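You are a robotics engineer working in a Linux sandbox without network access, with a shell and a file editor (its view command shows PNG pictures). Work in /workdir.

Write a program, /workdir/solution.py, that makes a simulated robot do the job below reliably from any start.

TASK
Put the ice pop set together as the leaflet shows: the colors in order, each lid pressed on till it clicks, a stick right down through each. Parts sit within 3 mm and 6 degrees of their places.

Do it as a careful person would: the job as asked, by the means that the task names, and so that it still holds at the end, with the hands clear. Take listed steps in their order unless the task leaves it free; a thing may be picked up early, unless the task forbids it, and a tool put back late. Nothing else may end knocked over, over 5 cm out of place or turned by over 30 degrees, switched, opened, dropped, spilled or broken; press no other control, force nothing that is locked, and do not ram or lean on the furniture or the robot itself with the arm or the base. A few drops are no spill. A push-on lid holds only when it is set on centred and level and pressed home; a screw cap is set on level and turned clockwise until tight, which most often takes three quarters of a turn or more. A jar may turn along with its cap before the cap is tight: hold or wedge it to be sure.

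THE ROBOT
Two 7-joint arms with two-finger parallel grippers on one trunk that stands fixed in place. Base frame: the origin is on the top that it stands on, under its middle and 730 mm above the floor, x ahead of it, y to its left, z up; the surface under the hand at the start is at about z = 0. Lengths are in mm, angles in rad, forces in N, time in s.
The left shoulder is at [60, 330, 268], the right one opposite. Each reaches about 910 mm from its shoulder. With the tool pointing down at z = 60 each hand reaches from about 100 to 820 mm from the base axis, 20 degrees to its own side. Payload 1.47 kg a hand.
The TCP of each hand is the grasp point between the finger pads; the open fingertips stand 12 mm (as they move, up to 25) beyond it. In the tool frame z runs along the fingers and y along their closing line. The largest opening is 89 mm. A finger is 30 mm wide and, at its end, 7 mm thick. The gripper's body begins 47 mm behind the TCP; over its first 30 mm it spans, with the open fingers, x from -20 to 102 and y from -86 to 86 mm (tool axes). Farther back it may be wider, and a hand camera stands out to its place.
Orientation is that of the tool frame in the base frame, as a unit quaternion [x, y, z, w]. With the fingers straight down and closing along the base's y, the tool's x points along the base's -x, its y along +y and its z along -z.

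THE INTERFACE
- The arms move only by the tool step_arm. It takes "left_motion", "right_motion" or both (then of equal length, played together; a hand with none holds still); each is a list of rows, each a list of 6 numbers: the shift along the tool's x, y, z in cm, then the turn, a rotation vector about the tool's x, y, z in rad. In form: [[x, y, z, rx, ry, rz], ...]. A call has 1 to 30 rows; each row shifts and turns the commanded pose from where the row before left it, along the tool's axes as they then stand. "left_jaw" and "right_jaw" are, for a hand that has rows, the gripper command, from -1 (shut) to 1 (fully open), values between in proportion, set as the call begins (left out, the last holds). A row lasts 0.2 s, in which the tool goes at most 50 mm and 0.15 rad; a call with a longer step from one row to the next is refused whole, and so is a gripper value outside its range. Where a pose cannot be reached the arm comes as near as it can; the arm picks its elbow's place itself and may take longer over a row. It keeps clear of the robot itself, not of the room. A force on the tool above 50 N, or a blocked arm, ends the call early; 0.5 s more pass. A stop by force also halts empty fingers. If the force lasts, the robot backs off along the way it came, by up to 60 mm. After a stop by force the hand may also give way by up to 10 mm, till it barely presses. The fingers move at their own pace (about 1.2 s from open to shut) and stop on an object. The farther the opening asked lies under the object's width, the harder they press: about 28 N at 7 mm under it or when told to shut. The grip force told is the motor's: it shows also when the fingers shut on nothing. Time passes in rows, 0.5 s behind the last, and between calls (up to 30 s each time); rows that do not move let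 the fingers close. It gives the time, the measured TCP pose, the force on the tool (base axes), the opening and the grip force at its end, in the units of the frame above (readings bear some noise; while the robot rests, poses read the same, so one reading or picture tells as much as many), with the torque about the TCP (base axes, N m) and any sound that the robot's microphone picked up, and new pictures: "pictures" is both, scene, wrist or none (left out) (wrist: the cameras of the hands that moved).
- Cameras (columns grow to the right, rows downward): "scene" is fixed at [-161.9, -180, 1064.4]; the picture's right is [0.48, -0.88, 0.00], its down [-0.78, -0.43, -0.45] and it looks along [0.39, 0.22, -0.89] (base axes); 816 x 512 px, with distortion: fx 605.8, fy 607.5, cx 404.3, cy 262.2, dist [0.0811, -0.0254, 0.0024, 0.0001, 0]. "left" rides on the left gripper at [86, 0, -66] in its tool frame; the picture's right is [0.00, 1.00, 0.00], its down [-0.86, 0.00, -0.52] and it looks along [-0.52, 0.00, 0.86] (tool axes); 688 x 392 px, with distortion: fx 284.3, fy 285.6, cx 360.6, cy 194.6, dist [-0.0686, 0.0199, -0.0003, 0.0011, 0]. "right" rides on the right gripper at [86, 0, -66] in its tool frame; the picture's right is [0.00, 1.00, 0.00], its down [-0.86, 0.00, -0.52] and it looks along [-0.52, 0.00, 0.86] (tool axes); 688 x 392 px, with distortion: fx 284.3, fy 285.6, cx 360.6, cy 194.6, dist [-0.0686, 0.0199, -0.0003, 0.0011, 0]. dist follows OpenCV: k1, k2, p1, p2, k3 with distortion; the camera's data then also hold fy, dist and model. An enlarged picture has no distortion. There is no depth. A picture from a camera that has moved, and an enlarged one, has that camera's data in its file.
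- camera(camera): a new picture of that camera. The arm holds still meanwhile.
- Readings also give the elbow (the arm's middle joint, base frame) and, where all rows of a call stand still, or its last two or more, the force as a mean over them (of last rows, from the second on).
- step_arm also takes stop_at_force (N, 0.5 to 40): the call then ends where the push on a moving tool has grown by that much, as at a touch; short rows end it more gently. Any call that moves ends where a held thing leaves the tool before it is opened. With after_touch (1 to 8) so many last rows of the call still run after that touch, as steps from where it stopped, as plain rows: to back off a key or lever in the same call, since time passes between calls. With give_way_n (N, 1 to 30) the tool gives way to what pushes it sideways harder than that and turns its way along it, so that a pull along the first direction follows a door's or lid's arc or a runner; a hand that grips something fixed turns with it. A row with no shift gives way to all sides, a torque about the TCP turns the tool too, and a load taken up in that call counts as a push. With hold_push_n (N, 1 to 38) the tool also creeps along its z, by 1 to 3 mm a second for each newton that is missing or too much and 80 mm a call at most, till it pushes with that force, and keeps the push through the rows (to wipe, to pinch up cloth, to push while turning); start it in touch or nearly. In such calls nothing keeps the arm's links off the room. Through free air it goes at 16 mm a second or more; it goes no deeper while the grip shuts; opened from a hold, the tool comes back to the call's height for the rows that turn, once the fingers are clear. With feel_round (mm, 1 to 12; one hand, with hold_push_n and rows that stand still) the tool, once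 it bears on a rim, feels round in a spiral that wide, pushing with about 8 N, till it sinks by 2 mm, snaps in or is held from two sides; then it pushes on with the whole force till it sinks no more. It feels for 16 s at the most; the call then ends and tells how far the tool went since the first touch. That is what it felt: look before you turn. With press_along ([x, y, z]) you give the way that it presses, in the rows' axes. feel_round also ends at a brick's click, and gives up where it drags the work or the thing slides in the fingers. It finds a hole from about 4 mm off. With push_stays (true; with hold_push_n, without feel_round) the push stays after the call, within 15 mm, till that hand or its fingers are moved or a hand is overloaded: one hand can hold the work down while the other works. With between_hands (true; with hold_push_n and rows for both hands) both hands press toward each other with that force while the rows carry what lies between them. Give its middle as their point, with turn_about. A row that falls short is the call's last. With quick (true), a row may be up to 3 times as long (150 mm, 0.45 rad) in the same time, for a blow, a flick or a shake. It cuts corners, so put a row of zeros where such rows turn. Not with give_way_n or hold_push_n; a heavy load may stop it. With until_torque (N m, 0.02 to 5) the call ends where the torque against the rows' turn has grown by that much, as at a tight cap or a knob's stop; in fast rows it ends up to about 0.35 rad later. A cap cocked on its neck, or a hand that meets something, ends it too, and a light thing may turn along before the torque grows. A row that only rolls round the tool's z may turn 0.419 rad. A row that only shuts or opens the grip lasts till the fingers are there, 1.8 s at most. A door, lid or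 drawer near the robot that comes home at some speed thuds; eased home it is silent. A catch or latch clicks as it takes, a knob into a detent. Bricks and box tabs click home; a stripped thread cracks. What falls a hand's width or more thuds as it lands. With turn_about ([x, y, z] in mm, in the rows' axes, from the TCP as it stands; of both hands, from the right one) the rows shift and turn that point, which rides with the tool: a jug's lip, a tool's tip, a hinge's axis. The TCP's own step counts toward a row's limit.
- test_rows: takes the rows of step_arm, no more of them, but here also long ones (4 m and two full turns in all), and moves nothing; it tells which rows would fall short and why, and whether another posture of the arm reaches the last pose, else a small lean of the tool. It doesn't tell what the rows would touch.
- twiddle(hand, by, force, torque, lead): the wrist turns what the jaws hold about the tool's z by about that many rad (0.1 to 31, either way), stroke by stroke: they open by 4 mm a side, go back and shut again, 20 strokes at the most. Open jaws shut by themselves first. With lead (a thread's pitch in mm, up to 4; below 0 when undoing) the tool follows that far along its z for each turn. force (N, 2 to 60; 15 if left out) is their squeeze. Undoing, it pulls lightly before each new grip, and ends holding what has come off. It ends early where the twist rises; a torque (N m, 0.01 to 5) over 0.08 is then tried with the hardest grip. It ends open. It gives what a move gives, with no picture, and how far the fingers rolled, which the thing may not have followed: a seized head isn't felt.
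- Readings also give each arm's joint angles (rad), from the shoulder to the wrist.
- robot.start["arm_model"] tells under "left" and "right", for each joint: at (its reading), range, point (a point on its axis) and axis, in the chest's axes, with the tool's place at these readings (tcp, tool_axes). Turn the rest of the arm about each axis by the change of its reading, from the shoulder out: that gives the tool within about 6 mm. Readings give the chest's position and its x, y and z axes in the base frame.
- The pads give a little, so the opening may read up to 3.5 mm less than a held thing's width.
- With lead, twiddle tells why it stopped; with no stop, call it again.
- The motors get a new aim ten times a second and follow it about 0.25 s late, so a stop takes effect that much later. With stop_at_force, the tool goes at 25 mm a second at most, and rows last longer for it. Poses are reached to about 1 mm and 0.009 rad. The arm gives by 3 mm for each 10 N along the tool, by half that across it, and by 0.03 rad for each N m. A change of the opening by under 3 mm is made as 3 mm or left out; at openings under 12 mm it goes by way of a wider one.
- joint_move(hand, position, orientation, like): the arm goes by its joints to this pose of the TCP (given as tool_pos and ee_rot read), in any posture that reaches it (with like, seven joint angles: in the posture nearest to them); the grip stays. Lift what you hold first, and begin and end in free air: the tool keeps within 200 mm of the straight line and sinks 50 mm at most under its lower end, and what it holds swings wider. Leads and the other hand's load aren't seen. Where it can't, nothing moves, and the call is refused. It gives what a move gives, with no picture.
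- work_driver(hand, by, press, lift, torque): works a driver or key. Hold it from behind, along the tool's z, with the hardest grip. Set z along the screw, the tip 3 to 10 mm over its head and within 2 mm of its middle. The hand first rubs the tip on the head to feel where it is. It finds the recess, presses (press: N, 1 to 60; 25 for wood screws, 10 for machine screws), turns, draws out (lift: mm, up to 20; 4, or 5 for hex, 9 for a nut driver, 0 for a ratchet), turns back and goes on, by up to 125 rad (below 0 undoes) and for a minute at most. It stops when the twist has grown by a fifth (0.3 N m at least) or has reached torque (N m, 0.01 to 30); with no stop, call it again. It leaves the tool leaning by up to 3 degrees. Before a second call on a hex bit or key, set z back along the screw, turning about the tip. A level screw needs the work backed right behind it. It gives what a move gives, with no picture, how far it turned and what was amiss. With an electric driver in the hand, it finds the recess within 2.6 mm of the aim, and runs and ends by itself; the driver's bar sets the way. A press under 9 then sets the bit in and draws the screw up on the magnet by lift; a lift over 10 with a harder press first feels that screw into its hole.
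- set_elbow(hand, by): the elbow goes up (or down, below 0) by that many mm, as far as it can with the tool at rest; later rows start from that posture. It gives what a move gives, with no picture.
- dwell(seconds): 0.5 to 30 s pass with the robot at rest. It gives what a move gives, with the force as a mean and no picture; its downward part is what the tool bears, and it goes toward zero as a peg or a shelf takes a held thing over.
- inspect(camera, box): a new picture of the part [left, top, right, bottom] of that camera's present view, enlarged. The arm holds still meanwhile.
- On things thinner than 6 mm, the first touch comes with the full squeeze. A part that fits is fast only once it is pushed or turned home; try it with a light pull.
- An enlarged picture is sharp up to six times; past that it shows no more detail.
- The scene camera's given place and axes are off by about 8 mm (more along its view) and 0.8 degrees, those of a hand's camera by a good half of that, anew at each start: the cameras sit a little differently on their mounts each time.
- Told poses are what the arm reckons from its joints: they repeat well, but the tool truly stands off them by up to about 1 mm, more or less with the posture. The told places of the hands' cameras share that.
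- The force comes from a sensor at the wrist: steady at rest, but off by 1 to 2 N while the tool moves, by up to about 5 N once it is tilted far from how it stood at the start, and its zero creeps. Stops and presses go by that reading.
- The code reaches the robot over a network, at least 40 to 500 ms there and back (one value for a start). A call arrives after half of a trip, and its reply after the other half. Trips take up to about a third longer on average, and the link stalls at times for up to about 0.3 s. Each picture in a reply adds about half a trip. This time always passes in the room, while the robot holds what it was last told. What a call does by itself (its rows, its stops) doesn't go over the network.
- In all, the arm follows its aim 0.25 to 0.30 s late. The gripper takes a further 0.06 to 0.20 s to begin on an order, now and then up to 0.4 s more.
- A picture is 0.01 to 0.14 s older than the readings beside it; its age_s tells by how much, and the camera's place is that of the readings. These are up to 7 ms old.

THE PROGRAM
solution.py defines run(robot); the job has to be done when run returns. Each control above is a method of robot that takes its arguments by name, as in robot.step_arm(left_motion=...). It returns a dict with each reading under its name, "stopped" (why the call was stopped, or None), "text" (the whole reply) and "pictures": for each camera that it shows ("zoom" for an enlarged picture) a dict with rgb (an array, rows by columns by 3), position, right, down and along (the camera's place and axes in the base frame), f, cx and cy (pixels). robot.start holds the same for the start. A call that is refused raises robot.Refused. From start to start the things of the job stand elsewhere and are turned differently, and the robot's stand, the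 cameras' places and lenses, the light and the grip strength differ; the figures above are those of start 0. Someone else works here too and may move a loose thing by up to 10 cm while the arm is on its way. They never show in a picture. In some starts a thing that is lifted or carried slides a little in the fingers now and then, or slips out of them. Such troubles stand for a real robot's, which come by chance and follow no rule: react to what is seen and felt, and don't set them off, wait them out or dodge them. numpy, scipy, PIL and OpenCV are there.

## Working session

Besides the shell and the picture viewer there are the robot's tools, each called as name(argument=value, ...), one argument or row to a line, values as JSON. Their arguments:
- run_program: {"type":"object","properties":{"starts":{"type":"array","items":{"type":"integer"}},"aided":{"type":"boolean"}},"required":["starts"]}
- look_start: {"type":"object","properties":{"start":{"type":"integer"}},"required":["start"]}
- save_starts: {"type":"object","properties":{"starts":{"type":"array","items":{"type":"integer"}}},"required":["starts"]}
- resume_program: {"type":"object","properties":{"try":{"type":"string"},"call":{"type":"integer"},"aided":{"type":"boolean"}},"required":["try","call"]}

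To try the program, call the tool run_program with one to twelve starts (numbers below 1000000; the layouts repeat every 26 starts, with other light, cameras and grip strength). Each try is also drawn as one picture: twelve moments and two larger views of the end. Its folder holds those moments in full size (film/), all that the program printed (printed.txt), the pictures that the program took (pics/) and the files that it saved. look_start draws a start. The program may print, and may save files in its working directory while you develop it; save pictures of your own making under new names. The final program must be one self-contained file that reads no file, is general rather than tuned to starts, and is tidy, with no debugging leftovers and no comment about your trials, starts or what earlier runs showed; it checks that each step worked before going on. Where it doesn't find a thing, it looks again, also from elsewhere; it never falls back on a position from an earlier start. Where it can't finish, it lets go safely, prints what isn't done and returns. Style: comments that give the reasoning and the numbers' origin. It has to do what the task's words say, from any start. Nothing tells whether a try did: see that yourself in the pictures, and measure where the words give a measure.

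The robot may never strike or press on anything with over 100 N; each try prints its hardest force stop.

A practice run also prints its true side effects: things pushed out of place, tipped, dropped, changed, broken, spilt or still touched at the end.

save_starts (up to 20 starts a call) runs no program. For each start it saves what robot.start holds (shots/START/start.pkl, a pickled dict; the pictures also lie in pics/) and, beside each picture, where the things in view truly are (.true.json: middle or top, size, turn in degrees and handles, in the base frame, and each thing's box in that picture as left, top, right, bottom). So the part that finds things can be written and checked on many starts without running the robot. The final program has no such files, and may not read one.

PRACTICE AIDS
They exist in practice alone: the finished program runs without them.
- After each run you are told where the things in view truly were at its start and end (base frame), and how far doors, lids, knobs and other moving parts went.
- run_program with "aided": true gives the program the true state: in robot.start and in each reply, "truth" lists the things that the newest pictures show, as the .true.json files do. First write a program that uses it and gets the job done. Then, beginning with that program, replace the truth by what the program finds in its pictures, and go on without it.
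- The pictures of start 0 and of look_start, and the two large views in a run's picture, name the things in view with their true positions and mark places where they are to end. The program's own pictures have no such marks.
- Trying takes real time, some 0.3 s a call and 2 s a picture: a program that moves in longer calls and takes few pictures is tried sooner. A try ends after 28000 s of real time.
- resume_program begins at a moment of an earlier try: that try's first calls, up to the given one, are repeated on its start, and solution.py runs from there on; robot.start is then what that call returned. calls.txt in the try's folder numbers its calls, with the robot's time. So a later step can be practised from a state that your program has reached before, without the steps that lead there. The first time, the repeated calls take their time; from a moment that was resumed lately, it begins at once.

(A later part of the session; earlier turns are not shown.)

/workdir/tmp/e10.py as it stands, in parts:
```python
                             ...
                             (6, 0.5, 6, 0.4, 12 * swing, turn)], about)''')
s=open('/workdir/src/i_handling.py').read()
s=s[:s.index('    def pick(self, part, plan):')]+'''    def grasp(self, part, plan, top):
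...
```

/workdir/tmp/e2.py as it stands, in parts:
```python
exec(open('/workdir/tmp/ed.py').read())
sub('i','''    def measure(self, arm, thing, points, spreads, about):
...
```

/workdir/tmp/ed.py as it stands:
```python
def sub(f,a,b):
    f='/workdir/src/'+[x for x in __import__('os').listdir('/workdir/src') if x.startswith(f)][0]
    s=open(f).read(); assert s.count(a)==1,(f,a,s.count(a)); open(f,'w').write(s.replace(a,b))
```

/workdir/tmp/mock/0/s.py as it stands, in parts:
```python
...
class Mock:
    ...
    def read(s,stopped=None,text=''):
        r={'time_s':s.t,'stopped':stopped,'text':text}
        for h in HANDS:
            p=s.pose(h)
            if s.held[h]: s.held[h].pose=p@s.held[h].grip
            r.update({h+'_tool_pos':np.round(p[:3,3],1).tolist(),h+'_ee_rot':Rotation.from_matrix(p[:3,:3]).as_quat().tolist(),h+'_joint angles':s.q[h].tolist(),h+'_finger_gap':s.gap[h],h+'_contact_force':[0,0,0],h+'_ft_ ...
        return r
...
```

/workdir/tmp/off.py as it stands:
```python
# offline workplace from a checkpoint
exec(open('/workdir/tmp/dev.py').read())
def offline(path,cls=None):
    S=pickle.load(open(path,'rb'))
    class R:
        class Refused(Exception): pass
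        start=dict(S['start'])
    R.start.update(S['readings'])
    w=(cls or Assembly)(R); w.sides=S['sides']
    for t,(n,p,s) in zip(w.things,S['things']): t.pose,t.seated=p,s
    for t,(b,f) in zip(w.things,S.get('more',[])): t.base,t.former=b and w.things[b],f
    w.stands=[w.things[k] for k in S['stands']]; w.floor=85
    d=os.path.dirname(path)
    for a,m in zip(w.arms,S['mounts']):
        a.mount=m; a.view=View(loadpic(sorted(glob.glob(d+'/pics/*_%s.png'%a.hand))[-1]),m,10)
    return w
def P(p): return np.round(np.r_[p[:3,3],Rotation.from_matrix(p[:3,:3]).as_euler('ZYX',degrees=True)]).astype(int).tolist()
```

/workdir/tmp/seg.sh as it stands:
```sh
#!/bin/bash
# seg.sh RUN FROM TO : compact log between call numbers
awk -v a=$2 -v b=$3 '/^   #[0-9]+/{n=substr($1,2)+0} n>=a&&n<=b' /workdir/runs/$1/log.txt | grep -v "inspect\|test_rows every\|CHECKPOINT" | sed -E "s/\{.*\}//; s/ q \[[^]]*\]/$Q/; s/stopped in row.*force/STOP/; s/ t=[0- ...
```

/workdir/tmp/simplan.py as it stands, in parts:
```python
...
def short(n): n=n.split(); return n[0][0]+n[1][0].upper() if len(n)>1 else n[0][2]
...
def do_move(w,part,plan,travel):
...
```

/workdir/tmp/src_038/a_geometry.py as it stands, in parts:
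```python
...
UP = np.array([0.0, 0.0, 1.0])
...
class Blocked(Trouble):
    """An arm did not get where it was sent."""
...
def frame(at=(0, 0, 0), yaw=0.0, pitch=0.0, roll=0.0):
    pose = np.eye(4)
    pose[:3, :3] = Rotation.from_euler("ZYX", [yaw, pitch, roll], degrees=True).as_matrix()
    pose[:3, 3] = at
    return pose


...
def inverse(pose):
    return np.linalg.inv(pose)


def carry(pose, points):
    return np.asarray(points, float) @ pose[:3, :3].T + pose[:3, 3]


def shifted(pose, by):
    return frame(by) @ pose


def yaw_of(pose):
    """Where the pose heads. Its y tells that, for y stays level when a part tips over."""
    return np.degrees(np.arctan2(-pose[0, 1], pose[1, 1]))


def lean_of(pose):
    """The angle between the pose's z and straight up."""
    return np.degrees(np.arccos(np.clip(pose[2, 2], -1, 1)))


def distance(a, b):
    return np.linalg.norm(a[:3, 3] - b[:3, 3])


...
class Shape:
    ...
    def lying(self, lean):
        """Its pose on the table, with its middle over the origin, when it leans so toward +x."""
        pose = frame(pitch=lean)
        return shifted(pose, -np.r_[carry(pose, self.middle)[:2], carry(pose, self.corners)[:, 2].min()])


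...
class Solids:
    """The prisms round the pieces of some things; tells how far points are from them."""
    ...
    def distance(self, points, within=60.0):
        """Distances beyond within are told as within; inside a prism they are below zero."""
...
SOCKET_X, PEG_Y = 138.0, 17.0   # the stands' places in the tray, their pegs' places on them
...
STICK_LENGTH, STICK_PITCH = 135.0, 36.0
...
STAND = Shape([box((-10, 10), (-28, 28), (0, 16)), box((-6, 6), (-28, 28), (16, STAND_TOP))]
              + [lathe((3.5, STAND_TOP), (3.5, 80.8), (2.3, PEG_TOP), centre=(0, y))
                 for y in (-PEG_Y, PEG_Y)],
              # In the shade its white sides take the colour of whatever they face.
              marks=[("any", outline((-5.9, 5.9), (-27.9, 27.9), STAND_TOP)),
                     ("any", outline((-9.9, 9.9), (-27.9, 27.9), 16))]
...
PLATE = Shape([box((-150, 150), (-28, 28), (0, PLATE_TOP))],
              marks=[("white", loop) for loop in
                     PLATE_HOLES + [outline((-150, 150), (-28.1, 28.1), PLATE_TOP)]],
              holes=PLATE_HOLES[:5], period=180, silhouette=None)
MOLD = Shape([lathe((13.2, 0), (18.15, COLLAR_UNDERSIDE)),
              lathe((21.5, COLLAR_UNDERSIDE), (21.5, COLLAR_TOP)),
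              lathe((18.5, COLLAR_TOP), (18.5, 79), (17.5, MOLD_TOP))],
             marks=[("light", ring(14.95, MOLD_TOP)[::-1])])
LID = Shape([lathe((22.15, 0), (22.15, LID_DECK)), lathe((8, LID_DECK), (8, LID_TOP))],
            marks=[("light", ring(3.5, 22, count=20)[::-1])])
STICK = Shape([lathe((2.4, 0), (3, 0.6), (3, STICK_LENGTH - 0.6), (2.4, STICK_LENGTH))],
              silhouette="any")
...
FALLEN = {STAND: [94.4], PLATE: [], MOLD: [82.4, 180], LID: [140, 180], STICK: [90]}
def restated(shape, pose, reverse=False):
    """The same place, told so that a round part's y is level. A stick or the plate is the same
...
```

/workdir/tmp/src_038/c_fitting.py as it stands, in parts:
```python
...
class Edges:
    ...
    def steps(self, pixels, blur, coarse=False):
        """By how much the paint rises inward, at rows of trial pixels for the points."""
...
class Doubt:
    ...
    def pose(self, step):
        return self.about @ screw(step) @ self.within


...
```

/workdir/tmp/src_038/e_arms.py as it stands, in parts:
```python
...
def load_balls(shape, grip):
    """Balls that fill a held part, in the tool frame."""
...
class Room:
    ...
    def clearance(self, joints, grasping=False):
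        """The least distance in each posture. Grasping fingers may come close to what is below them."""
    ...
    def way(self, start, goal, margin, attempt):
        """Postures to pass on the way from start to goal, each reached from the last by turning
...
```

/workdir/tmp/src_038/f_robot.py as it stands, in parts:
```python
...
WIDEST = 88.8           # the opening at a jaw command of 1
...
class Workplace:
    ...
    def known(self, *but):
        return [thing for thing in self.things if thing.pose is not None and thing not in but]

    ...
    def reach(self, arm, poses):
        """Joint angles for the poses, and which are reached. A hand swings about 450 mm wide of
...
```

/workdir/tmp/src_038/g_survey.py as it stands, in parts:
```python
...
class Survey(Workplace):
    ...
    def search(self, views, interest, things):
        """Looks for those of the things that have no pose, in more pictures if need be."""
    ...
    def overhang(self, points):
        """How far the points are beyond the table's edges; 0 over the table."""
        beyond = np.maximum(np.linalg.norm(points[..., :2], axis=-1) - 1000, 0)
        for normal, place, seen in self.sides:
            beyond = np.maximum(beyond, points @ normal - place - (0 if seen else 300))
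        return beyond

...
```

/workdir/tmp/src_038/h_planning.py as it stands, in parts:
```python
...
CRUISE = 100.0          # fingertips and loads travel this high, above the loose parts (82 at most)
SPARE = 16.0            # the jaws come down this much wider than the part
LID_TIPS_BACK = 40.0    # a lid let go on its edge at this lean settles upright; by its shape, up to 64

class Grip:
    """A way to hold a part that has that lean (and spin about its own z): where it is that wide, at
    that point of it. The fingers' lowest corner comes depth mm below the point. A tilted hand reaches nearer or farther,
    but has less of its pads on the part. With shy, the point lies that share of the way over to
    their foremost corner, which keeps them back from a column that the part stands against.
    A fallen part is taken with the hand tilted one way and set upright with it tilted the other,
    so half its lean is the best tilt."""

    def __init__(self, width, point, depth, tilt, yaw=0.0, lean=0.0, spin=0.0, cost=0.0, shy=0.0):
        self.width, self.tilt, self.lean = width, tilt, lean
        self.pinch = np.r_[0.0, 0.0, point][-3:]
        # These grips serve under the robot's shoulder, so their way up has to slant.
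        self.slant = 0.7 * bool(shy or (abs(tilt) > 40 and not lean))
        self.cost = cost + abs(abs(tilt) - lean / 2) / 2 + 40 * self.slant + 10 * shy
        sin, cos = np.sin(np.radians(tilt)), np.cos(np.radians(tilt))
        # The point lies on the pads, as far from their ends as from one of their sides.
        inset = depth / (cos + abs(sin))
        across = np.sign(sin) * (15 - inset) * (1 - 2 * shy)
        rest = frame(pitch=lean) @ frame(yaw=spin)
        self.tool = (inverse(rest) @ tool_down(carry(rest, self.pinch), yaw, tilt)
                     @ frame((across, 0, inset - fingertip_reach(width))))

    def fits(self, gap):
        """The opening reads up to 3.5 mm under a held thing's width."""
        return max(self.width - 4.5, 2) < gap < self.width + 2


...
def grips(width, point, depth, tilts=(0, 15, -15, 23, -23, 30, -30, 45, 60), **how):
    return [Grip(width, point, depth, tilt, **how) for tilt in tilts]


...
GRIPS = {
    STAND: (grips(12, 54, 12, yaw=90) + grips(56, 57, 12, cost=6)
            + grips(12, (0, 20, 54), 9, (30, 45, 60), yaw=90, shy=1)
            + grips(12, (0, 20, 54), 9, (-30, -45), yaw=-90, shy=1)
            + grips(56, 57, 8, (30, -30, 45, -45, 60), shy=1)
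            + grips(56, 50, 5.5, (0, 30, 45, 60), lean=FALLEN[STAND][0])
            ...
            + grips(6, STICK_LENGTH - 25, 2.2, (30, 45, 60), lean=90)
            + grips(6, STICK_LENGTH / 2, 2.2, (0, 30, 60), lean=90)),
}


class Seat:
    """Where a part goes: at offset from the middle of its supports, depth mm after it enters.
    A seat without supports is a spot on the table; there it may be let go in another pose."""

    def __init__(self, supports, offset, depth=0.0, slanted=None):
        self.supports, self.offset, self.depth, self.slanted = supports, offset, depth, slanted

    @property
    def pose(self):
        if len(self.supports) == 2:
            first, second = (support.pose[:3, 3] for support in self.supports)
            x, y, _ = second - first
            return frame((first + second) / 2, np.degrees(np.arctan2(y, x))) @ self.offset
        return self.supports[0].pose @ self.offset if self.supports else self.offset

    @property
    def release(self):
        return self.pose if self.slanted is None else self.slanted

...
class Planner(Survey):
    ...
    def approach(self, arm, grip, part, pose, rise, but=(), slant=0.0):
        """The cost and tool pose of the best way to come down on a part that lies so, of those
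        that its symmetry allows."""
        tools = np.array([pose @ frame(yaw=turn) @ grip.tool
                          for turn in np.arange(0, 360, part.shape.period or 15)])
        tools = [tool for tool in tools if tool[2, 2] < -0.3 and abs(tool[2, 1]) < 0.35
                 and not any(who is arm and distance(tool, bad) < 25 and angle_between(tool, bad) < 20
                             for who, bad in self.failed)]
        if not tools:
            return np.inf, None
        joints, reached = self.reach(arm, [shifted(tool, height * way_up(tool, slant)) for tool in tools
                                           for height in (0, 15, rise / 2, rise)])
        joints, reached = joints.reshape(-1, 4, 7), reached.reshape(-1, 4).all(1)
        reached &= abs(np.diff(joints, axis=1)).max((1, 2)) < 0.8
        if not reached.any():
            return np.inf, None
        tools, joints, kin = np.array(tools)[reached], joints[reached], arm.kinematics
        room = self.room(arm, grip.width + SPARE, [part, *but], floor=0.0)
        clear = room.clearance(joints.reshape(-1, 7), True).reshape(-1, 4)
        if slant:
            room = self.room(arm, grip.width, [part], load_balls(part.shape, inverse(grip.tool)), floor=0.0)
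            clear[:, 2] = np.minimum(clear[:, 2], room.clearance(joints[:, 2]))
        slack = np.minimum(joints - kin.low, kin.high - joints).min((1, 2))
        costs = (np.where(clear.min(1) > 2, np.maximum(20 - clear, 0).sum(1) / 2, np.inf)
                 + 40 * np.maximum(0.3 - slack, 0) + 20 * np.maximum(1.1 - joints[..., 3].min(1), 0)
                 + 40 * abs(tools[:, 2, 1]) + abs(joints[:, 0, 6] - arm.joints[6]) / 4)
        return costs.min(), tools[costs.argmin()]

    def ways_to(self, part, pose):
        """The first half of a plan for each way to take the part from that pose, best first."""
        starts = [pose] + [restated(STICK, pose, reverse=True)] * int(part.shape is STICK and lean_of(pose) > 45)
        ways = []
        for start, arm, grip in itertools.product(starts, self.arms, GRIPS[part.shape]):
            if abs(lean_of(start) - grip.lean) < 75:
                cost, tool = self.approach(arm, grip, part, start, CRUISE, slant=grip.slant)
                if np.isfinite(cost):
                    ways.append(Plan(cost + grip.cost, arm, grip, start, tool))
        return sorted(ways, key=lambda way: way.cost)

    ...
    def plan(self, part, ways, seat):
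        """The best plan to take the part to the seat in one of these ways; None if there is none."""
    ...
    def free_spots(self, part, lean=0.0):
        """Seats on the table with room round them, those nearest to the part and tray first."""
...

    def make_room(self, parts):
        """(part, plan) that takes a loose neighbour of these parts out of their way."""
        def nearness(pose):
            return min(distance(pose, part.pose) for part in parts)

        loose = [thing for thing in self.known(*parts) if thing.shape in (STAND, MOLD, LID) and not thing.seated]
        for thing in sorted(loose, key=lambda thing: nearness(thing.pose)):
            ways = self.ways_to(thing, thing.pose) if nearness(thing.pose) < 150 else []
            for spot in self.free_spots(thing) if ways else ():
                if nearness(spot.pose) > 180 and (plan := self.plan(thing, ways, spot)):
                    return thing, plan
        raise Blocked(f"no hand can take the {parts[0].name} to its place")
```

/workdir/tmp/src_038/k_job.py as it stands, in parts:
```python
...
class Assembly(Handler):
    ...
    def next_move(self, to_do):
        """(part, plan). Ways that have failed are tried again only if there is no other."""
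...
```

```bash
cd /workdir; python tmp/sm.py 039 | grep -v "NUDGE\|SEEN" | cut -c1-520; W=170 tmp/seg.sh 039_start32 105 210 | grep -v "^vantage\|^#[0-9]* joint"
```

```text
039_start27:  cal:plate 4 0.99 cal:plate 4 0.97 survey#66 a<-15 a>-30 rP> rM> oM<-30 [#193 orange mold missing] oM<-23 yM< gM> pM>15 rL< [#361 red lid misfit] oL>-30~ oL< yL>-30~ yL< gL< pL> i> i> i> i> i<
  low: id stand 0.39/0.55
   t 1318.5 cpu 117
039_start28:  cal:plate 4 0.99 cal:plate 4 0.98 survey#64 a< a< rP> rM> oM> yM> gM< pM< rL< oL>-30~ oL< yL<-23~! yL< gL>-30~ gL< pL> i> i> i> i> [#702 stick misfit] i> [#742 stick misfit]
  low: #280 rack plate 0.54; #524 green lid 0.44
   t 1220.8 cpu 113
039_start29:  cal:plate 4 1.00 cal:plate 4 1.00 survey#65 a< a< rP> rM<-23 oM<15 yM> gM>-30 pM> rL> oL> [#368 orange lid misfit] yL> gL< pL> i> i> i> [#598 stick misfit] i> [#637 stick misfit] i>
  low: id stand 0.37/0.15
   t 1052.2 cpu 109
039_start31:  cal:plate 4 0.99 cal:plate 4 0.99 survey#64 a< a< rP> rM>? [#156 right hand cannot get down to red mold] rM> oM< yM> gM<-30 pM< rL< oL> yL>-23~ yL< gL>-30~ gL< pL> [#561 purple lid misfit] i> i> i> i> i>
   t 1127.1 cpu 110
039_start32:  cal:plate 4 0.95 cal:plate 4 0.99 survey#73 a<-45~ a<-23 a>-15 [#148 stand DROP] gM>-30~
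  END #209 <run_path>.Blocked: no hand can take the stand to its place
  low: id stand 0.41/0.35; id stand 0.32/0.24; id stand 0.47/0.51
   t 397.9 cpu 103
039_start33:  cal:plate 4 0.99 cal:plate 4 0.99 survey#65 a< a> rP< rM< oM< yM> gM> pM>-23 rL< oL> [#349 orange lid missing] oL>-30~ oL< yL<-23~! yL< gL<-15~!?!!?!?!?!? gL< pL> [#617 purple lid misfit] i> i> i> i> i>
   t 1289.0 cpu 116
039_start34:  cal:plate 4 0.97 cal:plate 4 0.97 survey#63 a> a< rP> rM> oM> yM<-30 gM< pM< rL> oL>-30~ oL< yL> gL<60~ gL> pL> [#551 purple lid misfit] i> i> i> i> i>
  low: id stand 0.47/0.39; id stand 0.46/0.35
   t 1077.9 cpu 113
039_start35:  cal:plate 4 0.98 cal:plate 4 0.99 survey#64 a> a<-30 rP> rM<-15 oM< yM>-23 gM< [#259 green mold missing] gM<~ gM<37~ gM< pM< rL< oL< [#449 orange lid misfit] yL>-30~ yL< gL> pL< i> i> i> i> i>
  low: id stand 0.42/0.45; #298 green mold 0.52
   t 1183.6 cpu 122

#105 step_ l [-99.2 179.7 114] F [0.1 0.6 0.1] gap 72
measure stand share 0.82 pose [-100 179.6 0.7 -135.6 0 0] change [0.3 -0.3 0.7 -0.1 0 0] <12>
measure stand share 0.82 pose [-100 179.6 0.7 -135.6 0 0] change [0.2 -0.3 0.7 -0.2 0 0] <13>
#107 step_ l [-100.1 179.9 70.9] F [0.3 0.3 -0.1] gap 72
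#108 step_ l [-100.3 179.8 71.2] F [0.7 0.1 0.3] gap 56
#109 step_ l [-101 180 171.5] F [0.3 0.5 -0.4] gap 56
measure tray share 0.82 pose [244.6 -138.3 0 -50.1 0 0] change [-1.1 2.7 0 -0.1 0 0] <14>
measure tray share 0.79 pose [244.8 -138.4 0.1 -50 0 0] change [-0.9 2.6 0.1 0 0 0] <15>
measure stand share 0.93 pose [154.6 -35.8 101.1 -49.9 0.3 0.3] change [-1.3 0.3 1.6 0.2 0 -0.1] <16>
#124 step_ l [155.8 -30.7 101.2] F [-0.1 0.2 0.1] gap 56
#125 step_ l [155.5 -31.4 86.2] F [0.3 0.1 0.1] gap 56  STOP on the tool changed by as much as w
#126 step_ l [155.2 -31.7 75] F [-0.4 0.8 1.2] gap 56  STOP on the tool changed by as much as w
#127 step_ l [155.3 -31.7 75] F [0.1 0.7 1.1] gap 56  STOP on the tool changed by as much as w
touch stand off [-0.24 -0.4 1.41]
#128 step_ l [155.3 -31.6 75] F [-0.1 0.1 0.5] gap 66
#129 step_ l [155.3 -31.7 146.7] F [0.1 -0.1 0.4] gap 66
measure stand share 0.72 pose [155.9 -32.4 4.3 -50.1 0 0] change [-0.5 0.2 0.3 0.2 0 0] <17>
measure stand share 0.72 pose [155.9 -32.4 4.3 -50.1 0 0] change [-0.5 0.2 0.3 0.2 0 0] <18>
placed stand off seat [-0.1 -0.1 0 0 0 0] in tray [-138.1 -0.1 4 0 0 0]
PLAN stand right tilt -15 width 56 cost 25.63  [56.6 -140.3 69.8 162.9 15 -180] [331.9 -242.6 73.8 -50.1 15 -180]
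#131 step_ r [98.1 -546.9 539.7] F [0.2 0.4 -0.3] gap 71.6
measure stand share 0.79 pose [56.4 -138.2 0.3 163 0 0] change [-1.1 -2 0.3 0 0 0] <19>
measure stand share 0.79 pose [56.3 -138.2 0.4 163 0 0] change [-1.1 -2 0.4 0 0 0] <20>
#143 step_ r [58.5 -138.6 112.8] F [0.1 0.2 0.2] gap 71.6
measure stand share 0.76 pose [56.3 -138.4 0.6 163 0 0] change [0 0.2 0.6 0 0 0] <21>
measure stand share 0.76 pose [56.3 -138.4 0.6 163 0 0] change [0 0.2 0.6 0 0 0] <22>
#145 step_ r [57.9 -139.4 69.6] F [0.3 -0.1 -0.1] gap 71.6
#146 step_ r [57.6 -138.9 69.7] F [-0.1 0 0.2] gap 56
#147 step_ r [58.3 -139.9 170.7] F [0.4 0.4 -0.4] gap 56
TROUBLE the stand slipped out of the hand
#149 step_ r [118.4 -131.3 185] F [-0.2 0.3 0] gap 38
#150 step_ r [118.4 -131.3 185] F [-0.1 0.2 -0.3] gap 38
#158 step_ l [163.8 -56.2 374.8] F [-0.3 -0.2 0.9] gap 10.4
#160 camera left
#163 camera left
#169 step_ r [285.4 -200.1 374.7] F [0.4 0.7 -0.2] gap 10
#171 camera right
free fit 0.79 0.84 [84.9 -112.1 18.3 -80.3 78.7 142.4]
identify stand 0.76 0.79 [84 -113.2 11.2 -43 85.6 -180]
identify stand 0.87 0.80 [85.9 -113.1 11.2 -43.7 85.6 180]
PLAN green mold right tilt -30 width 37 cost 26.86 relay [129.2 -241 95.9 60 30 -180] [320 -390.8 95.9 -90 30 -180]
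#186 step_ r [61.3 -63 264.8] F [0.1 0 -0.3] gap 52.8
measure green mold share 0.86 pose [127.7 -242.5 0.6 0 0 0] change [-1.1 -0.8 0.6 0 0 0] <23>
measure green mold share 0.93 pose [127.7 -242.4 0.7 0 0 0] change [-1.1 -0.7 0.7 0 0 0] <24>
#192 step_ r [127.9 -242.9 114.9] F [-0.5 0.6 -0.2] gap 52.8
#193 step_ r [128.2 -240.9 114.9] F [0.1 0.3 -0.2] gap 52.8
measure green mold share 0.81 pose [127.3 -243.1 0.8 0 0 0] change [-0.4 -0.6 0.8 0 0 0] <25>
measure green mold share 0.81 pose [127.3 -243 0.9 0 0 0] change [-0.4 -0.6 0.9 0 0 0] <26>
#195 step_ r [128.1 -243 95.5] F [-0.2 0.2 0.1] gap 52.8
#196 step_ r [127.6 -242.3 95.4] F [0.3 0.4 0.4] gap 36.8
#197 step_ r [128.2 -242.2 195.8] F [0 0.7 -0.8] gap 36.8
measure green mold share 0.70 pose [320.1 -426.7 101.9 -150.3 0 0.8] change [-0.6 1.1 1.2 0 1 0] <27>
measure green mold share 0.79 pose [320.2 -427.4 102.8 -150.3 0.5 0] change [-2.5 1 2 0 0.1 0] <28>
measure green mold share 0.80 pose [320.2 -427.4 102.8 -150.3 0.5 -0.1] change [-2.6 1 2.1 0 0 0] <29>
#204 step_ r [321.1 -391.1 108.3] F [0.4 0.4 -0.5] gap 36.8
#205 step_ r [321.5 -391 95.3] F [0.3 0.4 0.4] gap 36.8  STOP on the tool changed by as much as
#206 step_ r [321.8 -391.1 95.2] F [0.1 0.5 0.2] gap 36.8  STOP on the tool changed by as much as
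touch green mold off [0.57 -0.49 1.02]
#207 step_ r [321.4 -390.3 95.1] F [0.4 0.5 -0.3] gap 46.8
#208 step_ r [321.4 -390.9 143.4] F [0.5 0.2 -0.5] gap 46.8
measure green mold share 0.87 pose [320.4 -390.8 0.8 -150.3 0 0] change [0.3 0.5 0.8 0 0 0] <30>
measure green mold share 0.87 pose [320.4 -390.8 0.8 -150.3 0 0] change [0.3 0.4 0.8 0 0 0] <31>
placed green mold off seat [0.4 -0.8 0 -150.3 0 0] in tray [242.3 -104 0 -100.2 0 0]
Traceback (most recent call last):
File "solution.py" line 2396 in run
w.assemble(); w.withdraw()
~~~~~~~~~~^^
File "solution.py" line 2242 in assemble
part plan = self.next_move(to_do)
~~~~~~~~~~~~~~^^^^^^^
File "solution.py" line 2209 in next_move
return self.make_room([part for part _ in to_do])
~~~~~~~~~~~~~~^^^^^^^^^^^^^^^^^^^^^^^^^^^^^
File "solution.py" line 1831 in make_room
raise Blocked(f"no hand can take the  to its place")
<run_path>.Blocked: no hand can take the stand to its place
```

View /workdir/runs/039_start32/film.png

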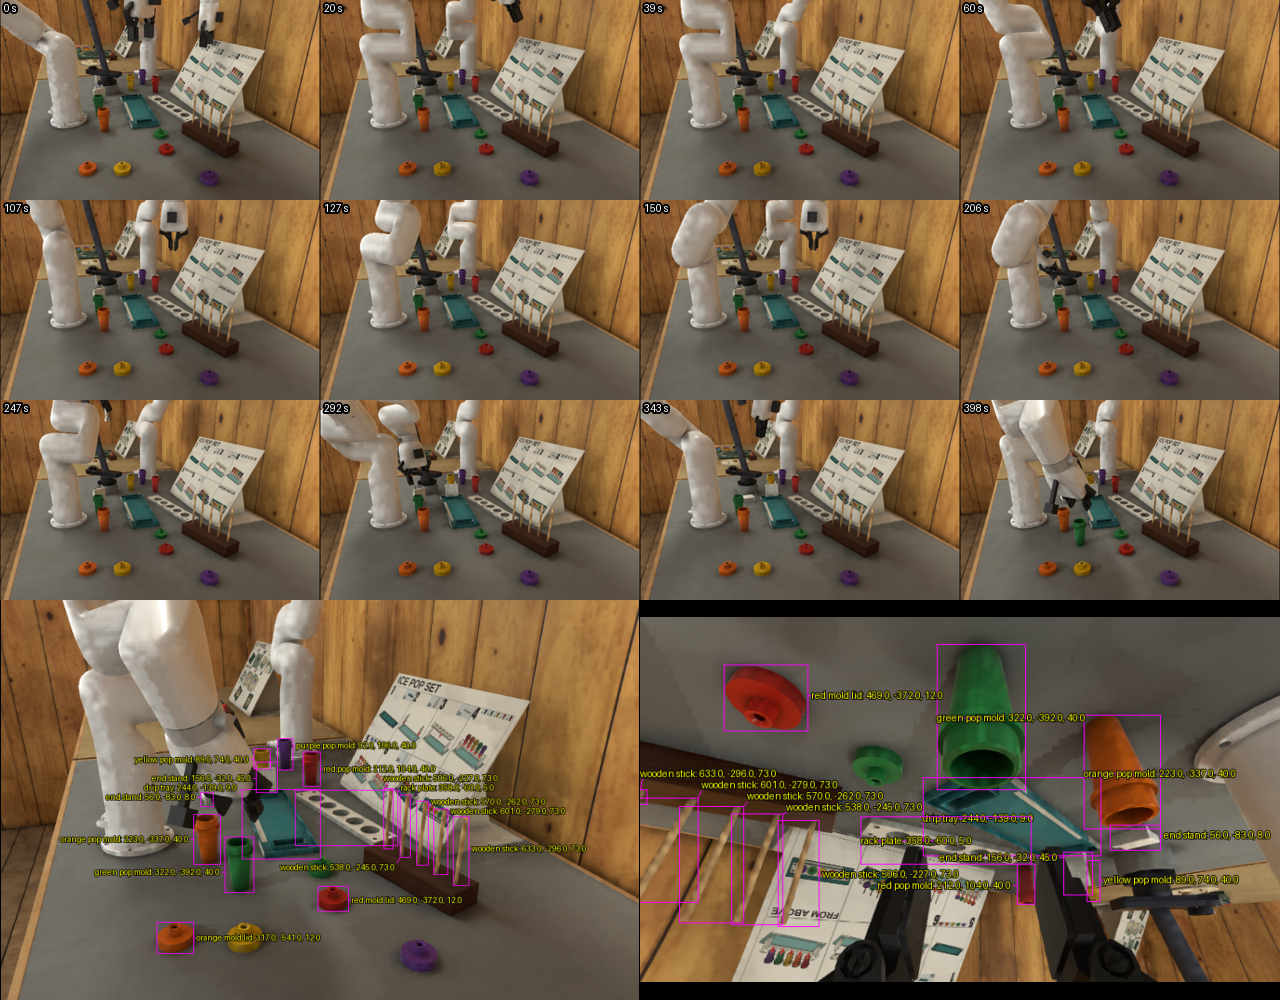

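```bash
cd /workdir && cat > tmp/t32.py <<'EOF'
exec(open('/workdir/tmp/simplan.py').read().split("if __name__")[0])
w=offline(sorted(glob.glob('/workdir/runs/039_start32/cp_*'))[-1])
s=[s for s in w.stands if not s.seated][0]; print(P(s.pose),s.middle)
for arm in w.arms:
  for g in GRIPS[STAND]:
    if g.lean!=FALLEN[STAND][0]: continue
    for turn in (0,180):
      tool=s.pose@frame(yaw=turn)@g.tool
      if not (tool[2,2]<-.3 and abs(tool[2,1])<.35): continue
      j,r=w.reach(arm,[shifted(tool,h*UP) for h in (0,15,50,100)])
      room=w.room(arm,g.width+SPARE,[s],floor=0.)
      print(arm.hand,g.tilt,g.pinch[2],turn,P(tool),r.astype(int),room.clearance(j,True).round(),j[0].round(1))
print([(round(p.cost),p.arm.hand,p.grip.tilt,p.grip.pinch[2]) for p in w.ways_to(s,s.pose)])
print(w.arms[1].kinematics.low,w.arms[1].kinematics.high)
EOF
python tmp/t32.py
```

```text
[86, -113, 11, -44, 86, 180] [ 56.33 -84.88   8.05]
left 0 50.0 0 [50, -79, 23, -44, 0, 180] [1 1 1 1] [-9. -8.  5. 17.] [1.6 0.2 0.  2.5 0.  0.5 0.8]
left 30 50.0 0 [50, -79, 28, -44, -30, 180] [1 1 1 1] [-92. -88. -77. -62.] [ 1.7  0.2  0.   2.6 -1.4  0.4  2.2]
left 45 50.0 0 [46, -75, 28, -44, -45, 180] [1 1 1 1] [-59. -61. -71. -69.] [ 1.8  0.2  0.   2.6 -1.7  0.7  2.6]
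left 60 50.0 0 [43, -72, 26, -44, -60, 180] [1 1 1 1] [-53. -62. -50. -59.] [ 2.   0.3  0.   2.6 -1.7  1.   2.9]
left 0 30.0 0 [64, -92, 25, 136, 0, -180] [1 1 1 1] [-20. -19. -17.  -9.] [ 1.6  0.2  0.   2.4  0.   0.5 -2.3]
left 30 30.0 0 [64, -92, 30, 136, -30, -180] [1 1 1 1] [-4. -4. -4. -4.] [ 1.4  0.5  0.   2.   0.3  1.1 -2.7]
left 45 30.0 0 [68, -96, 29, 136, -45, -180] [1 1 1 1] [-9. -9. -9. -9.] [ 1.3  0.7  0.   1.8  0.4  1.4 -2.8]
left 60 30.0 0 [71, -99, 27, 136, -60, -180] [1 1 1 1] [ 9.  3. -2. -2.] [ 1.3  0.9  0.   1.5  0.5  1.7 -2.8]
right 0 50.0 0 [50, -79, 23, -44, 0, 180] [1 1 1 1] [-9. -8.  5. 17.] [ 1.6 -0.2  0.   3.  -0.   0.4  2.4]
right 30 50.0 0 [50, -79, 28, -44, -30, 180] [1 1 1 1] [-92. -88. -77. -62.] [ 1.8  0.1  0.   2.6 -0.3  0.9  2.9]
right 45 50.0 0 [46, -75, 28, -44, -45, 180] [1 1 1 1] [ -98. -100.  -96.  -84.] [ 1.9  0.3  0.   2.4 -0.4  1.2  2.9]
right 60 50.0 0 [43, -72, 26, -44, -60, 180] [1 1 1 1] [ -83.  -88. -100.  -95.] [ 2.   0.5  0.   2.2 -0.4  1.4  3. ]
right 0 30.0 0 [64, -92, 25, 136, 0, -180] [1 1 1 1] [-20. -19. -17.  -9.] [ 1.6 -0.3  0.   3.1 -0.   0.4 -0.8]
right 30 30.0 0 [64, -92, 30, 136, -30, -180] [0 0 0 0] [ 4.  9. 20. 33.] [ 1.4 -0.3  0.   3.1  1.5  0.4 -2.3]
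right 45 30.0 0 [68, -96, 29, 136, -45, -180] [0 0 0 0] [ 8.  8. 23. 38.] [ 1.  -0.2  0.   3.1  1.5  0.8 -2.8]
right 60 30.0 0 [71, -99, 27, 136, -60, -180] [0 0 0 0] [14. 14. 24. 40.] [ 0.7  0.1  0.   3.   1.4  1.1 -3.1]
[]
[-2.99 -1.96 -2.99  0.01 -2.99 -1.6  -2.99] [2.99 2.   2.99 3.1  2.99 3.05 2.99]
```

```bash
cd /workdir && cat > tmp/mc.py <<'EOF'
# Monte Carlo of dropped parts: mc.py KIND N SEED0 [SEED step]
exec(open('/workdir/tmp/simplan.py').read().split("if __name__")[0])
import re
CPS={}
for d in sorted(glob.glob('/workdir/runs/03[0-9]_start*')):
    c=sorted(glob.glob(d+'/cp_*'))
    if c and os.path.exists(d+'/survey.pkl') and 'start21' not in d: CPS[int(re.search(r'start(\d+)',d).group(1))%26]=c[0]
def case(kind,seed):
    R=np.random.default_rng(seed); lay=sorted(CPS)[R.integers(len(CPS))]; w=offline(CPS[lay])
    w.stands.sort(key=lambda stand: carry(inverse(w.tray.pose), stand.middle)[0])
    shape={'stand':STAND,'mold':MOLD,'lid':LID,'stick':STICK,'plate':PLATE}[kind]
    for step in w.steps():
        k=R.integers(len(step)) if step[0][0].shape is shape else len(step)
        for part,seat in step[:k]: part.pose,part.seated=seat.pose,True
        if k<len(step): part,seat=step[k]; break
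    a,b=part.middle,seat.pose[:3,3]; part.base=None
    others=Solids(w.known(part)+w.fixed)
    while True:
        at=(a+(b-a)*R.uniform()**2+R.normal(0,{LID:70,MOLD:60}.get(shape,40),3))*(1,1,0)
        lean=R.choice(*{STAND:([94.4],),MOLD:([82.4]*6+[180,0],),LID:([0,0,140,140,180],),STICK:([90],),PLATE:([0],)}[shape])
        pose=frame(at,R.uniform(0,360))@shape.lying(lean)
        balls=load_balls(shape,pose); pts=carry(pose,shape.corners)
        if not w.overhang(pts).any() and others.distance(np.vstack([pts,np.linspace(pts,pts.mean(0),5).reshape(-1,3)])).min()>1: break
    part.pose=restated(shape,pose); part.former=pose
    return w,part,seat,lay
def attempt(w,part,seat):
    out=[]
    for n in range(8):
        if part.seated: return True,out
        try: p,plan=w.next_move([(part,seat)])
        except Trouble as e: return False,out
        out.append('%s%s%s%s'%(short(p.name),'<>'[plan.arm.hand=='right'],plan.grip.tilt or '','~'*(not plan.seat.supports)))
        do_move(w,p,plan,False)
    return False,out+['LOOP']
if __name__=='__main__':
  kind=sys.argv[1]; seeds=eval(sys.argv[2]); bad=[]; T=[]
  for seed in seeds:
    w,part,seat,lay=case(kind,seed); m=part.middle; p0=part.pose; t=time.time(); ok,out=attempt(w,part,seat); T.append(time.time()-t)
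    if not ok or len(sys.argv)>3:
        part.pose=p0; others=w.known(part)+w.fixed; pts=carry(p0,part.shape.corners); d=[Solids([o]).distance(pts,200).min() for o in others]
        print(kind,seed,'lay',lay,'OK' if ok else 'FAIL',m.round()[:2],'lean %.0f yaw %.0f'%(lean_of(p0),yaw_of(p0)),'near',[(others[k].name,round(d[k])) for k in np.argsort(d)[:2]],'col %.0f'%min(np.linalg.norm((m-a.kinematics.shoulder)[:2]) for a in w.arms),' '.join(out),'%.0fs'%T[-1],flush=True)
    if not ok: bad.append(seed)
  print(kind,'failed',len(bad),'of',len(T),bad,'time mean %.1f max %.0f'%(np.mean(T),max(T)))
EOF
export OMP_NUM_THREADS=1 OPENBLAS_NUM_THREADS=1; (timeout 280 python tmp/mc.py stand 'range(60)' > tmp/o1.txt 2>&1; timeout 280 python tmp/mc.py stick 'range(60)' >> tmp/o1.txt 2>&1 ) & (timeout 280 python tmp/mc.py mold 'range(60)' > tmp/o2.txt 2>&1; timeout 280 python tmp/mc.py lid 'range(60)' >> tmp/o2.txt 2>&1); wait; cat tmp/o1.txt tmp/o2.txt
```

```text
stand 10 lay 19 FAIL [500. -77.] lean 94 yaw -103 near [('leaflet', 3), ('rack plate', 5)] col 507  0s
stand 36 lay 9 FAIL [309. 263.] lean 94 yaw -176 near [('tray', 12), ('rack plate', 67)] col 258 gM<-15~ yM>-23~ 1s
stand 38 lay 6 FAIL [-72.  81.] lean 94 yaw 14 near [('robot', 22), ('robot', 84)] col 282  0s
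stand 45 lay 24 FAIL [369. -97.] lean 94 yaw -134 near [('stick block', 7), ('tray', 11)] col 386  0s
stand 46 lay 12 FAIL [ 491. -284.] lean 94 yaw -145 near [('tray', 2), ('rack plate', 49)] col 433 rL>~ 1s
stand 50 lay 19 FAIL [502. -99.] lean 94 yaw 87 near [('leaflet', 8), ('rack plate', 9)] col 499  0s
stand 51 lay 9 FAIL [155. 262.] lean 94 yaw 78 near [('robot', 17), ('yellow mold', 52)] col 117  0s
stand 59 lay 19 FAIL [ 368. -307.] lean 94 yaw -153 near [('tray', 14), ('rack plate', 20)] col 309 rL>~ 1s
stand failed 8 of 60 [10, 36, 38, 45, 46, 50, 51, 59] time mean 2.3 max 7
stick 1 lay 11 FAIL [ 315. -139.] lean 90 yaw -89 near [('tray', 7), ('stand', 30)] col 319  0s
stick 9 lay 10 FAIL [ 467. -405.] lean 90 yaw 101 near [('stick block', 18), ('tray', 58)] col 414  0s
stick 17 lay 18 FAIL [ 591. -310.] lean 90 yaw 139 near [('stick block', 7), ('tray', 30)] col 531  0s
stick 20 lay 23 FAIL [ 343. -221.] lean 90 yaw -139 near [('tray', 25), ('stand', 47)] col 303  0s
stick 30 lay 2 FAIL [ 430. -350.] lean 90 yaw 90 near [('stick block', 13), ('stick', 41)] col 371  0s
stick 46 lay 12 FAIL [ 653. -174.] lean 90 yaw 31 near [('stick block', 36), ('leaflet', 66)] col 613  0s
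stick failed 6 of 60 [1, 9, 17, 20, 30, 46] time mean 0.4 max 3
mold 2 lay 20 FAIL [85. 50.] lean 180 yaw 68 near [('robot', 10), ('robot', 54)] col 281 gM>~ 3s
mold 6 lay 11 FAIL [-52.  67.] lean 180 yaw -115 near [('robot', 13), ('robot', 48)] col 286  1s
mold 11 lay 3 FAIL [21. 89.] lean 82 yaw -48 near [('robot', 9), ('robot', 57)] col 244  0s
mold 18 lay 23 FAIL [180.  87.] lean 180 yaw -141 near [('tray', 70), ('stand', 93)] col 271 yM>-15~ 6s
mold 23 lay 0 FAIL [282. 341.] lean 180 yaw 126 near [('tray', 132), ('robot', 137)] col 222  3s
mold 33 lay 22 FAIL [143. 413.] lean 82 yaw -88 near [('robot', 16), ('tray', 67)] col 118  0s
mold 37 lay 3 FAIL [ 106. -138.] lean 180 yaw -7 near [('tray', 73), ('stand', 95)] col 197  3s
mold 39 lay 25 FAIL [169. 198.] lean 180 yaw -123 near [('robot', 86), ('tray', 102)] col 172  3s
mold 46 lay 12 FAIL [  7. -87.] lean 180 yaw -133 near [('robot', 16), ('robot', 47)] col 249  3s
mold 49 lay 1 FAIL [218. 249.] lean 82 yaw -81 near [('tray', 6), ('stand', 26)] col 178 pM>15~ 1s
mold failed 10 of 60 [2, 6, 11, 18, 23, 33, 37, 39, 46, 49] time mean 2.1 max 6
lid 6 lay 11 FAIL [ 104. -429.] lean 180 yaw -149 near [('robot', 22), ('green lid', 130)] col 108  0s
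lid failed 1 of 60 [6] time mean 3.3 max 19
```

```bash
cd /workdir && grep -n "SPARE" src/*.py tmp/simplan.py | cut -c1-150 && python - <<'EOF'
exec(open('tmp/ed.py').read())
import re
sub('h','''SPARE = 16.0            # the jaws come down this much wider than the part
''','')
sub('h','''    """A way to hold a part that has that lean (and spin about its own z): where it is that wide, at
    that point of it. The fingers' lowest corner comes depth mm below the point. A tilted hand reaches nearer or farther,
    but has less of its pads on the part. With shy, the point lies that share of the way over to
    their foremost corner, which keeps them back from a column that the part stands against.
    A fallen part is taken with the hand tilted one way and set upright with it tilted the other,
    so half its lean is the best tilt."""

    def __init__(self, width, point, depth, tilt, yaw=0.0, lean=0.0, spin=0.0, cost=0.0, shy=0.0):
        self.width, self.tilt, self.lean = width, tilt, lean
''','''    """A way to hold a part that has that lean (and spin about its own z): where it is that wide, at
    that point of it. The jaws come down by spare wider, until the fingers' lowest corner is depth mm
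    below the point. A tilted hand reaches nearer or farther, but has less of its pads on the part.
    With shy, the point lies that share of the way over to their foremost corner, which keeps them
    back from a column that the part stands against. A fallen part is taken with the hand tilted one
    way and set upright with it tilted the other, so half its lean is the best tilt."""

    def __init__(self, width, point, depth, tilt, yaw=0.0, lean=0.0, spin=0.0, cost=0.0, shy=0.0, spare=16.0):
        self.width, self.tilt, self.lean = width, tilt, lean
        self.opening = min(width + spare, WIDEST)
''')
sub('h','''            + grips(6, STICK_LENGTH / 2, 2.2, (0, 30, 60), lean=90)),
}
''','''            + grips(6, STICK_LENGTH / 2, 2.2, (0, 30, 60), lean=90)),
}


def tight_grips(lean, *holds, yaws=(0, 180)):
    """Grips with little to spare, for each (width, point, depth) and from both sides."""
    return [grip for hold, yaw in itertools.product(holds, yaws)
            for grip in grips(*hold, (0, 15, 30, 45, 60, -15, -30), yaw=yaw, lean=lean, spare=8)]


# These only serve to lift a part out of a tight place: anywhere along it, or end to end.
TIGHT_GRIPS = {
    STAND: (tight_grips(FALLEN[STAND][0], (56, 4, 8), (56, 30, 6.5), (56, 62, 4.5))
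            + tight_grips(FALLEN[STAND][0], *((82, (0, y, 41), 6.2) for y in (-PEG_Y, PEG_Y)), yaws=(90, 270))),
    PLATE: [],
    MOLD: (tight_grips(FALLEN[MOLD][0], (27.5, 6, 7), (32, 35, 7), (37, 75, 7))
           + tight_grips(FALLEN[MOLD][0], (80, 40, 6), yaws=(90, 270))
           + tight_grips(180, (27.5, 6, 7), yaws=[0])),
    LID: tight_grips(FALLEN[LID][0], (44.3, 6, 5)) + tight_grips(180, (44.3, 6, 5), yaws=[0]),
    STICK: tight_grips(90, *((6, STICK_LENGTH - back, 2.2) for back in (5, 25, 45, STICK_LENGTH / 2))),
}
''')
sub('h','''    def ways_to(self, part, pose):
        """The first half of a plan for each way to take the part from that pose, best first."""''','''    def ways_to(self, part, pose, choices=(GRIPS,)):
        """The first half of a plan for each way to take the part from that pose, best first."""''')
sub('h',"for start, arm, grip in itertools.product(starts, self.arms, GRIPS[part.shape]):","for start, arm, grip in itertools.product(starts, self.arms, sum((each[part.shape] for each in choices), [])):")
s=open('src/h_planning.py').read()
s=s[:s.index("    def make_room(")]+'''    def make_room(self, parts):
        """(part, plan) for when none of these parts can go on from where it is. One of them is taken
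        out into the open just as it lies; failing that, a loose neighbour is taken out of their way."""
        def nearness(pose):
            return min(distance(pose, part.pose) for part in parts)

        loose = [thing for thing in self.known() if thing.shape in FALLEN and not (thing.seated or thing.base)]
        for thing in sorted(loose, key=lambda thing: nearness(thing.pose)):
            if nearness(thing.pose) < 100 + thing.shape.radius:
                lean = min([0] + FALLEN[thing.shape], key=lambda lean: abs(lean - lean_of(thing.pose)))
                ways = self.ways_to(thing, thing.pose, (GRIPS, TIGHT_GRIPS))
                for spot in self.free_spots(thing, lean) if ways else ():
                    if nearness(spot.pose) > 130 + thing.shape.radius and (plan := self.plan(thing, ways, spot)):
                        return thing, plan
        raise Blocked(f"no hand can take the {parts[0].name} to its place")
'''
open('src/h_planning.py','w').write(s)
for f in ('src/h_planning.py','src/i_handling.py','src/k_job.py','tmp/simplan.py'):
    s=open(f).read(); s=s.replace('grip.width + SPARE','grip.opening').replace('g.width+SPARE','g.opening'); open(f,'w').write(s)
EOF
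export OMP_NUM_THREADS=1 OPENBLAS_NUM_THREADS=1; (python tmp/mc.py stand '[10, 36, 38, 45, 46, 50, 51, 59]' v > tmp/o1.txt 2>&1; python tmp/mc.py stick '[1, 9, 17, 20, 30, 46]' v >> tmp/o1.txt 2>&1 ) & (python tmp/mc.py mold '[2, 6, 11, 18, 23, 33, 37, 39, 46, 49]' v > tmp/o2.txt 2>&1; python tmp/mc.py lid '[6]' v >> tmp/o2.txt 2>&1); wait; cat tmp/o1.txt tmp/o2.txt
```

```text
src/h_planning.py:8:SPARE = 16.0            # the jaws come down this much wider than the part
src/h_planning.py:135:        room = self.room(arm, grip.width + SPARE, [part, *but], floor=0.0)
src/i_handling.py:201:        self.set_jaws(arm, grip.width + SPARE)
src/i_handling.py:225:            self.glide(arm, gap=grip.width + SPARE, pause=2)
src/k_job.py:136:            self.let_go(arm, grip.width + SPARE, RACK_TOP)
tmp/simplan.py:17:        w.readings[arm.hand+'_finger_gap']=g.width+SPARE
stand 10 lay 19 OK [500. -77.] lean 94 yaw -103 near [('leaflet', 3), ('rack plate', 5)] col 507 a>45~ a>45~ a< 2s
stand 36 lay 9 OK [309. 263.] lean 94 yaw -176 near [('tray', 12), ('yellow mold', 58)] col 258 a>~ a>45~ a> 2s
stand 38 lay 6 FAIL [-72.  81.] lean 94 yaw 14 near [('robot', 22), ('robot', 84)] col 282  1s
stand 45 lay 24 OK [369. -97.] lean 94 yaw -134 near [('stick block', 7), ('tray', 11)] col 386 a>45~ a<30~ a<60~ a< 3s
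stand 46 lay 12 OK [ 491. -284.] lean 94 yaw -145 near [('tray', 2), ('red lid', 14)] col 433 a>45~ a>45~ a> 3s
stand 50 lay 19 OK [502. -99.] lean 94 yaw 87 near [('leaflet', 8), ('rack plate', 9)] col 499 a<45~ a>45~ a< 2s
stand 51 lay 9 OK [155. 262.] lean 94 yaw 78 near [('robot', 17), ('yellow mold', 52)] col 117 a<-30~ a<30~ a<60~ a< 4s
stand 59 lay 19 OK [ 368. -307.] lean 94 yaw -153 near [('tray', 14), ('rack plate', 20)] col 309 a>30~ a>30~ a>45~ a>-15 5s
stand failed 1 of 8 [38] time mean 2.8 max 5
stick 1 lay 11 FAIL [ 315. -139.] lean 90 yaw -89 near [('tray', 7), ('stand', 30)] col 319  2s
stick 9 lay 10 OK [ 467. -405.] lean 90 yaw 101 near [('stick block', 18), ('tray', 58)] col 414 i>-15~ i>-30~ i<30~ i<45 7s
stick 17 lay 18 OK [ 591. -310.] lean 90 yaw 139 near [('stick block', 7), ('tray', 30)] col 531 i>30~ i>~ i>45 4s
stick 20 lay 23 OK [ 343. -221.] lean 90 yaw -139 near [('tray', 25), ('stand', 47)] col 303 i<15~ i<45 3s
stick 30 lay 2 FAIL [ 430. -350.] lean 90 yaw 90 near [('stick block', 13), ('stick', 41)] col 371  2s
stick 46 lay 12 OK [ 653. -174.] lean 90 yaw 31 near [('stick block', 36), ('leaflet', 66)] col 613 i>30~ i>30 3s
stick failed 2 of 6 [1, 30] time mean 3.5 max 7
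mold 2 lay 20 FAIL [85. 50.] lean 180 yaw 68 near [('robot', 10), ('green mold', 36)] col 281 oM>60~ oM<60~ oM<60~ oM<60~ oM<60~ oM<60~ oM<60~ oM<60~ LOOP 21s
mold 6 lay 11 FAIL [-52.  67.] lean 180 yaw -115 near [('robot', 13), ('robot', 48)] col 286 yM<60~ yM<60~ yM<60~ yM<60~ yM<60~ yM<60~ yM<60~ yM<60~ LOOP 22s
mold 11 lay 3 OK [21. 89.] lean 82 yaw -48 near [('robot', 9), ('robot', 57)] col 244 rM>30~ rM>37~ rM> 2s
mold 18 lay 23 FAIL [180.  87.] lean 180 yaw -141 near [('yellow mold', 36), ('tray', 70)] col 271 oM>60~ oM<60~ oM<60~ oM<60~ oM<60~ oM<60~ oM<60~ oM<60~ LOOP 23s
mold 23 lay 0 FAIL [282. 341.] lean 180 yaw 126 near [('tray', 132), ('robot', 137)] col 222 gM>60~ gM>60~ gM>60~ gM>60~ gM>60~ gM>60~ gM>60~ gM>60~ LOOP 24s
mold 33 lay 22 OK [143. 413.] lean 82 yaw -88 near [('robot', 16), ('tray', 67)] col 118 yM<15~ yM<37~ yM> 3s
mold 37 lay 3 FAIL [ 106. -138.] lean 180 yaw -7 near [('tray', 73), ('stand', 95)] col 197 gM<60~ gM<60~ gM<60~ gM<60~ gM<60~ gM<60~ gM<60~ gM<60~ LOOP 21s
mold 39 lay 25 FAIL [169. 198.] lean 180 yaw -123 near [('robot', 86), ('tray', 102)] col 172 yM>60~ yM>60~ yM>60~ yM>60~ yM>60~ yM>60~ yM>60~ yM>60~ LOOP 22s
mold 46 lay 12 FAIL [  7. -87.] lean 180 yaw -133 near [('robot', 16), ('robot', 47)] col 249 pM<60~ pM<60~ pM<60~ pM<60~ pM<60~ pM<60~ pM<60~ pM<60~ LOOP 24s
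mold 49 lay 1 OK [218. 249.] lean 82 yaw -81 near [('tray', 6), ('stand', 26)] col 178 oM<30~ oM<30~ oM<37~ oM> 4s
mold failed 7 of 10 [2, 6, 18, 23, 37, 39, 46] time mean 16.4 max 24
lid 6 lay 11 OK [ 104. -429.] lean 180 yaw -149 near [('robot', 22), ('green lid', 130)] col 108 yL>15~ yL>~ yL>65~ yL> 4s
lid failed 0 of 1 [] time mean 4.0 max 4
```

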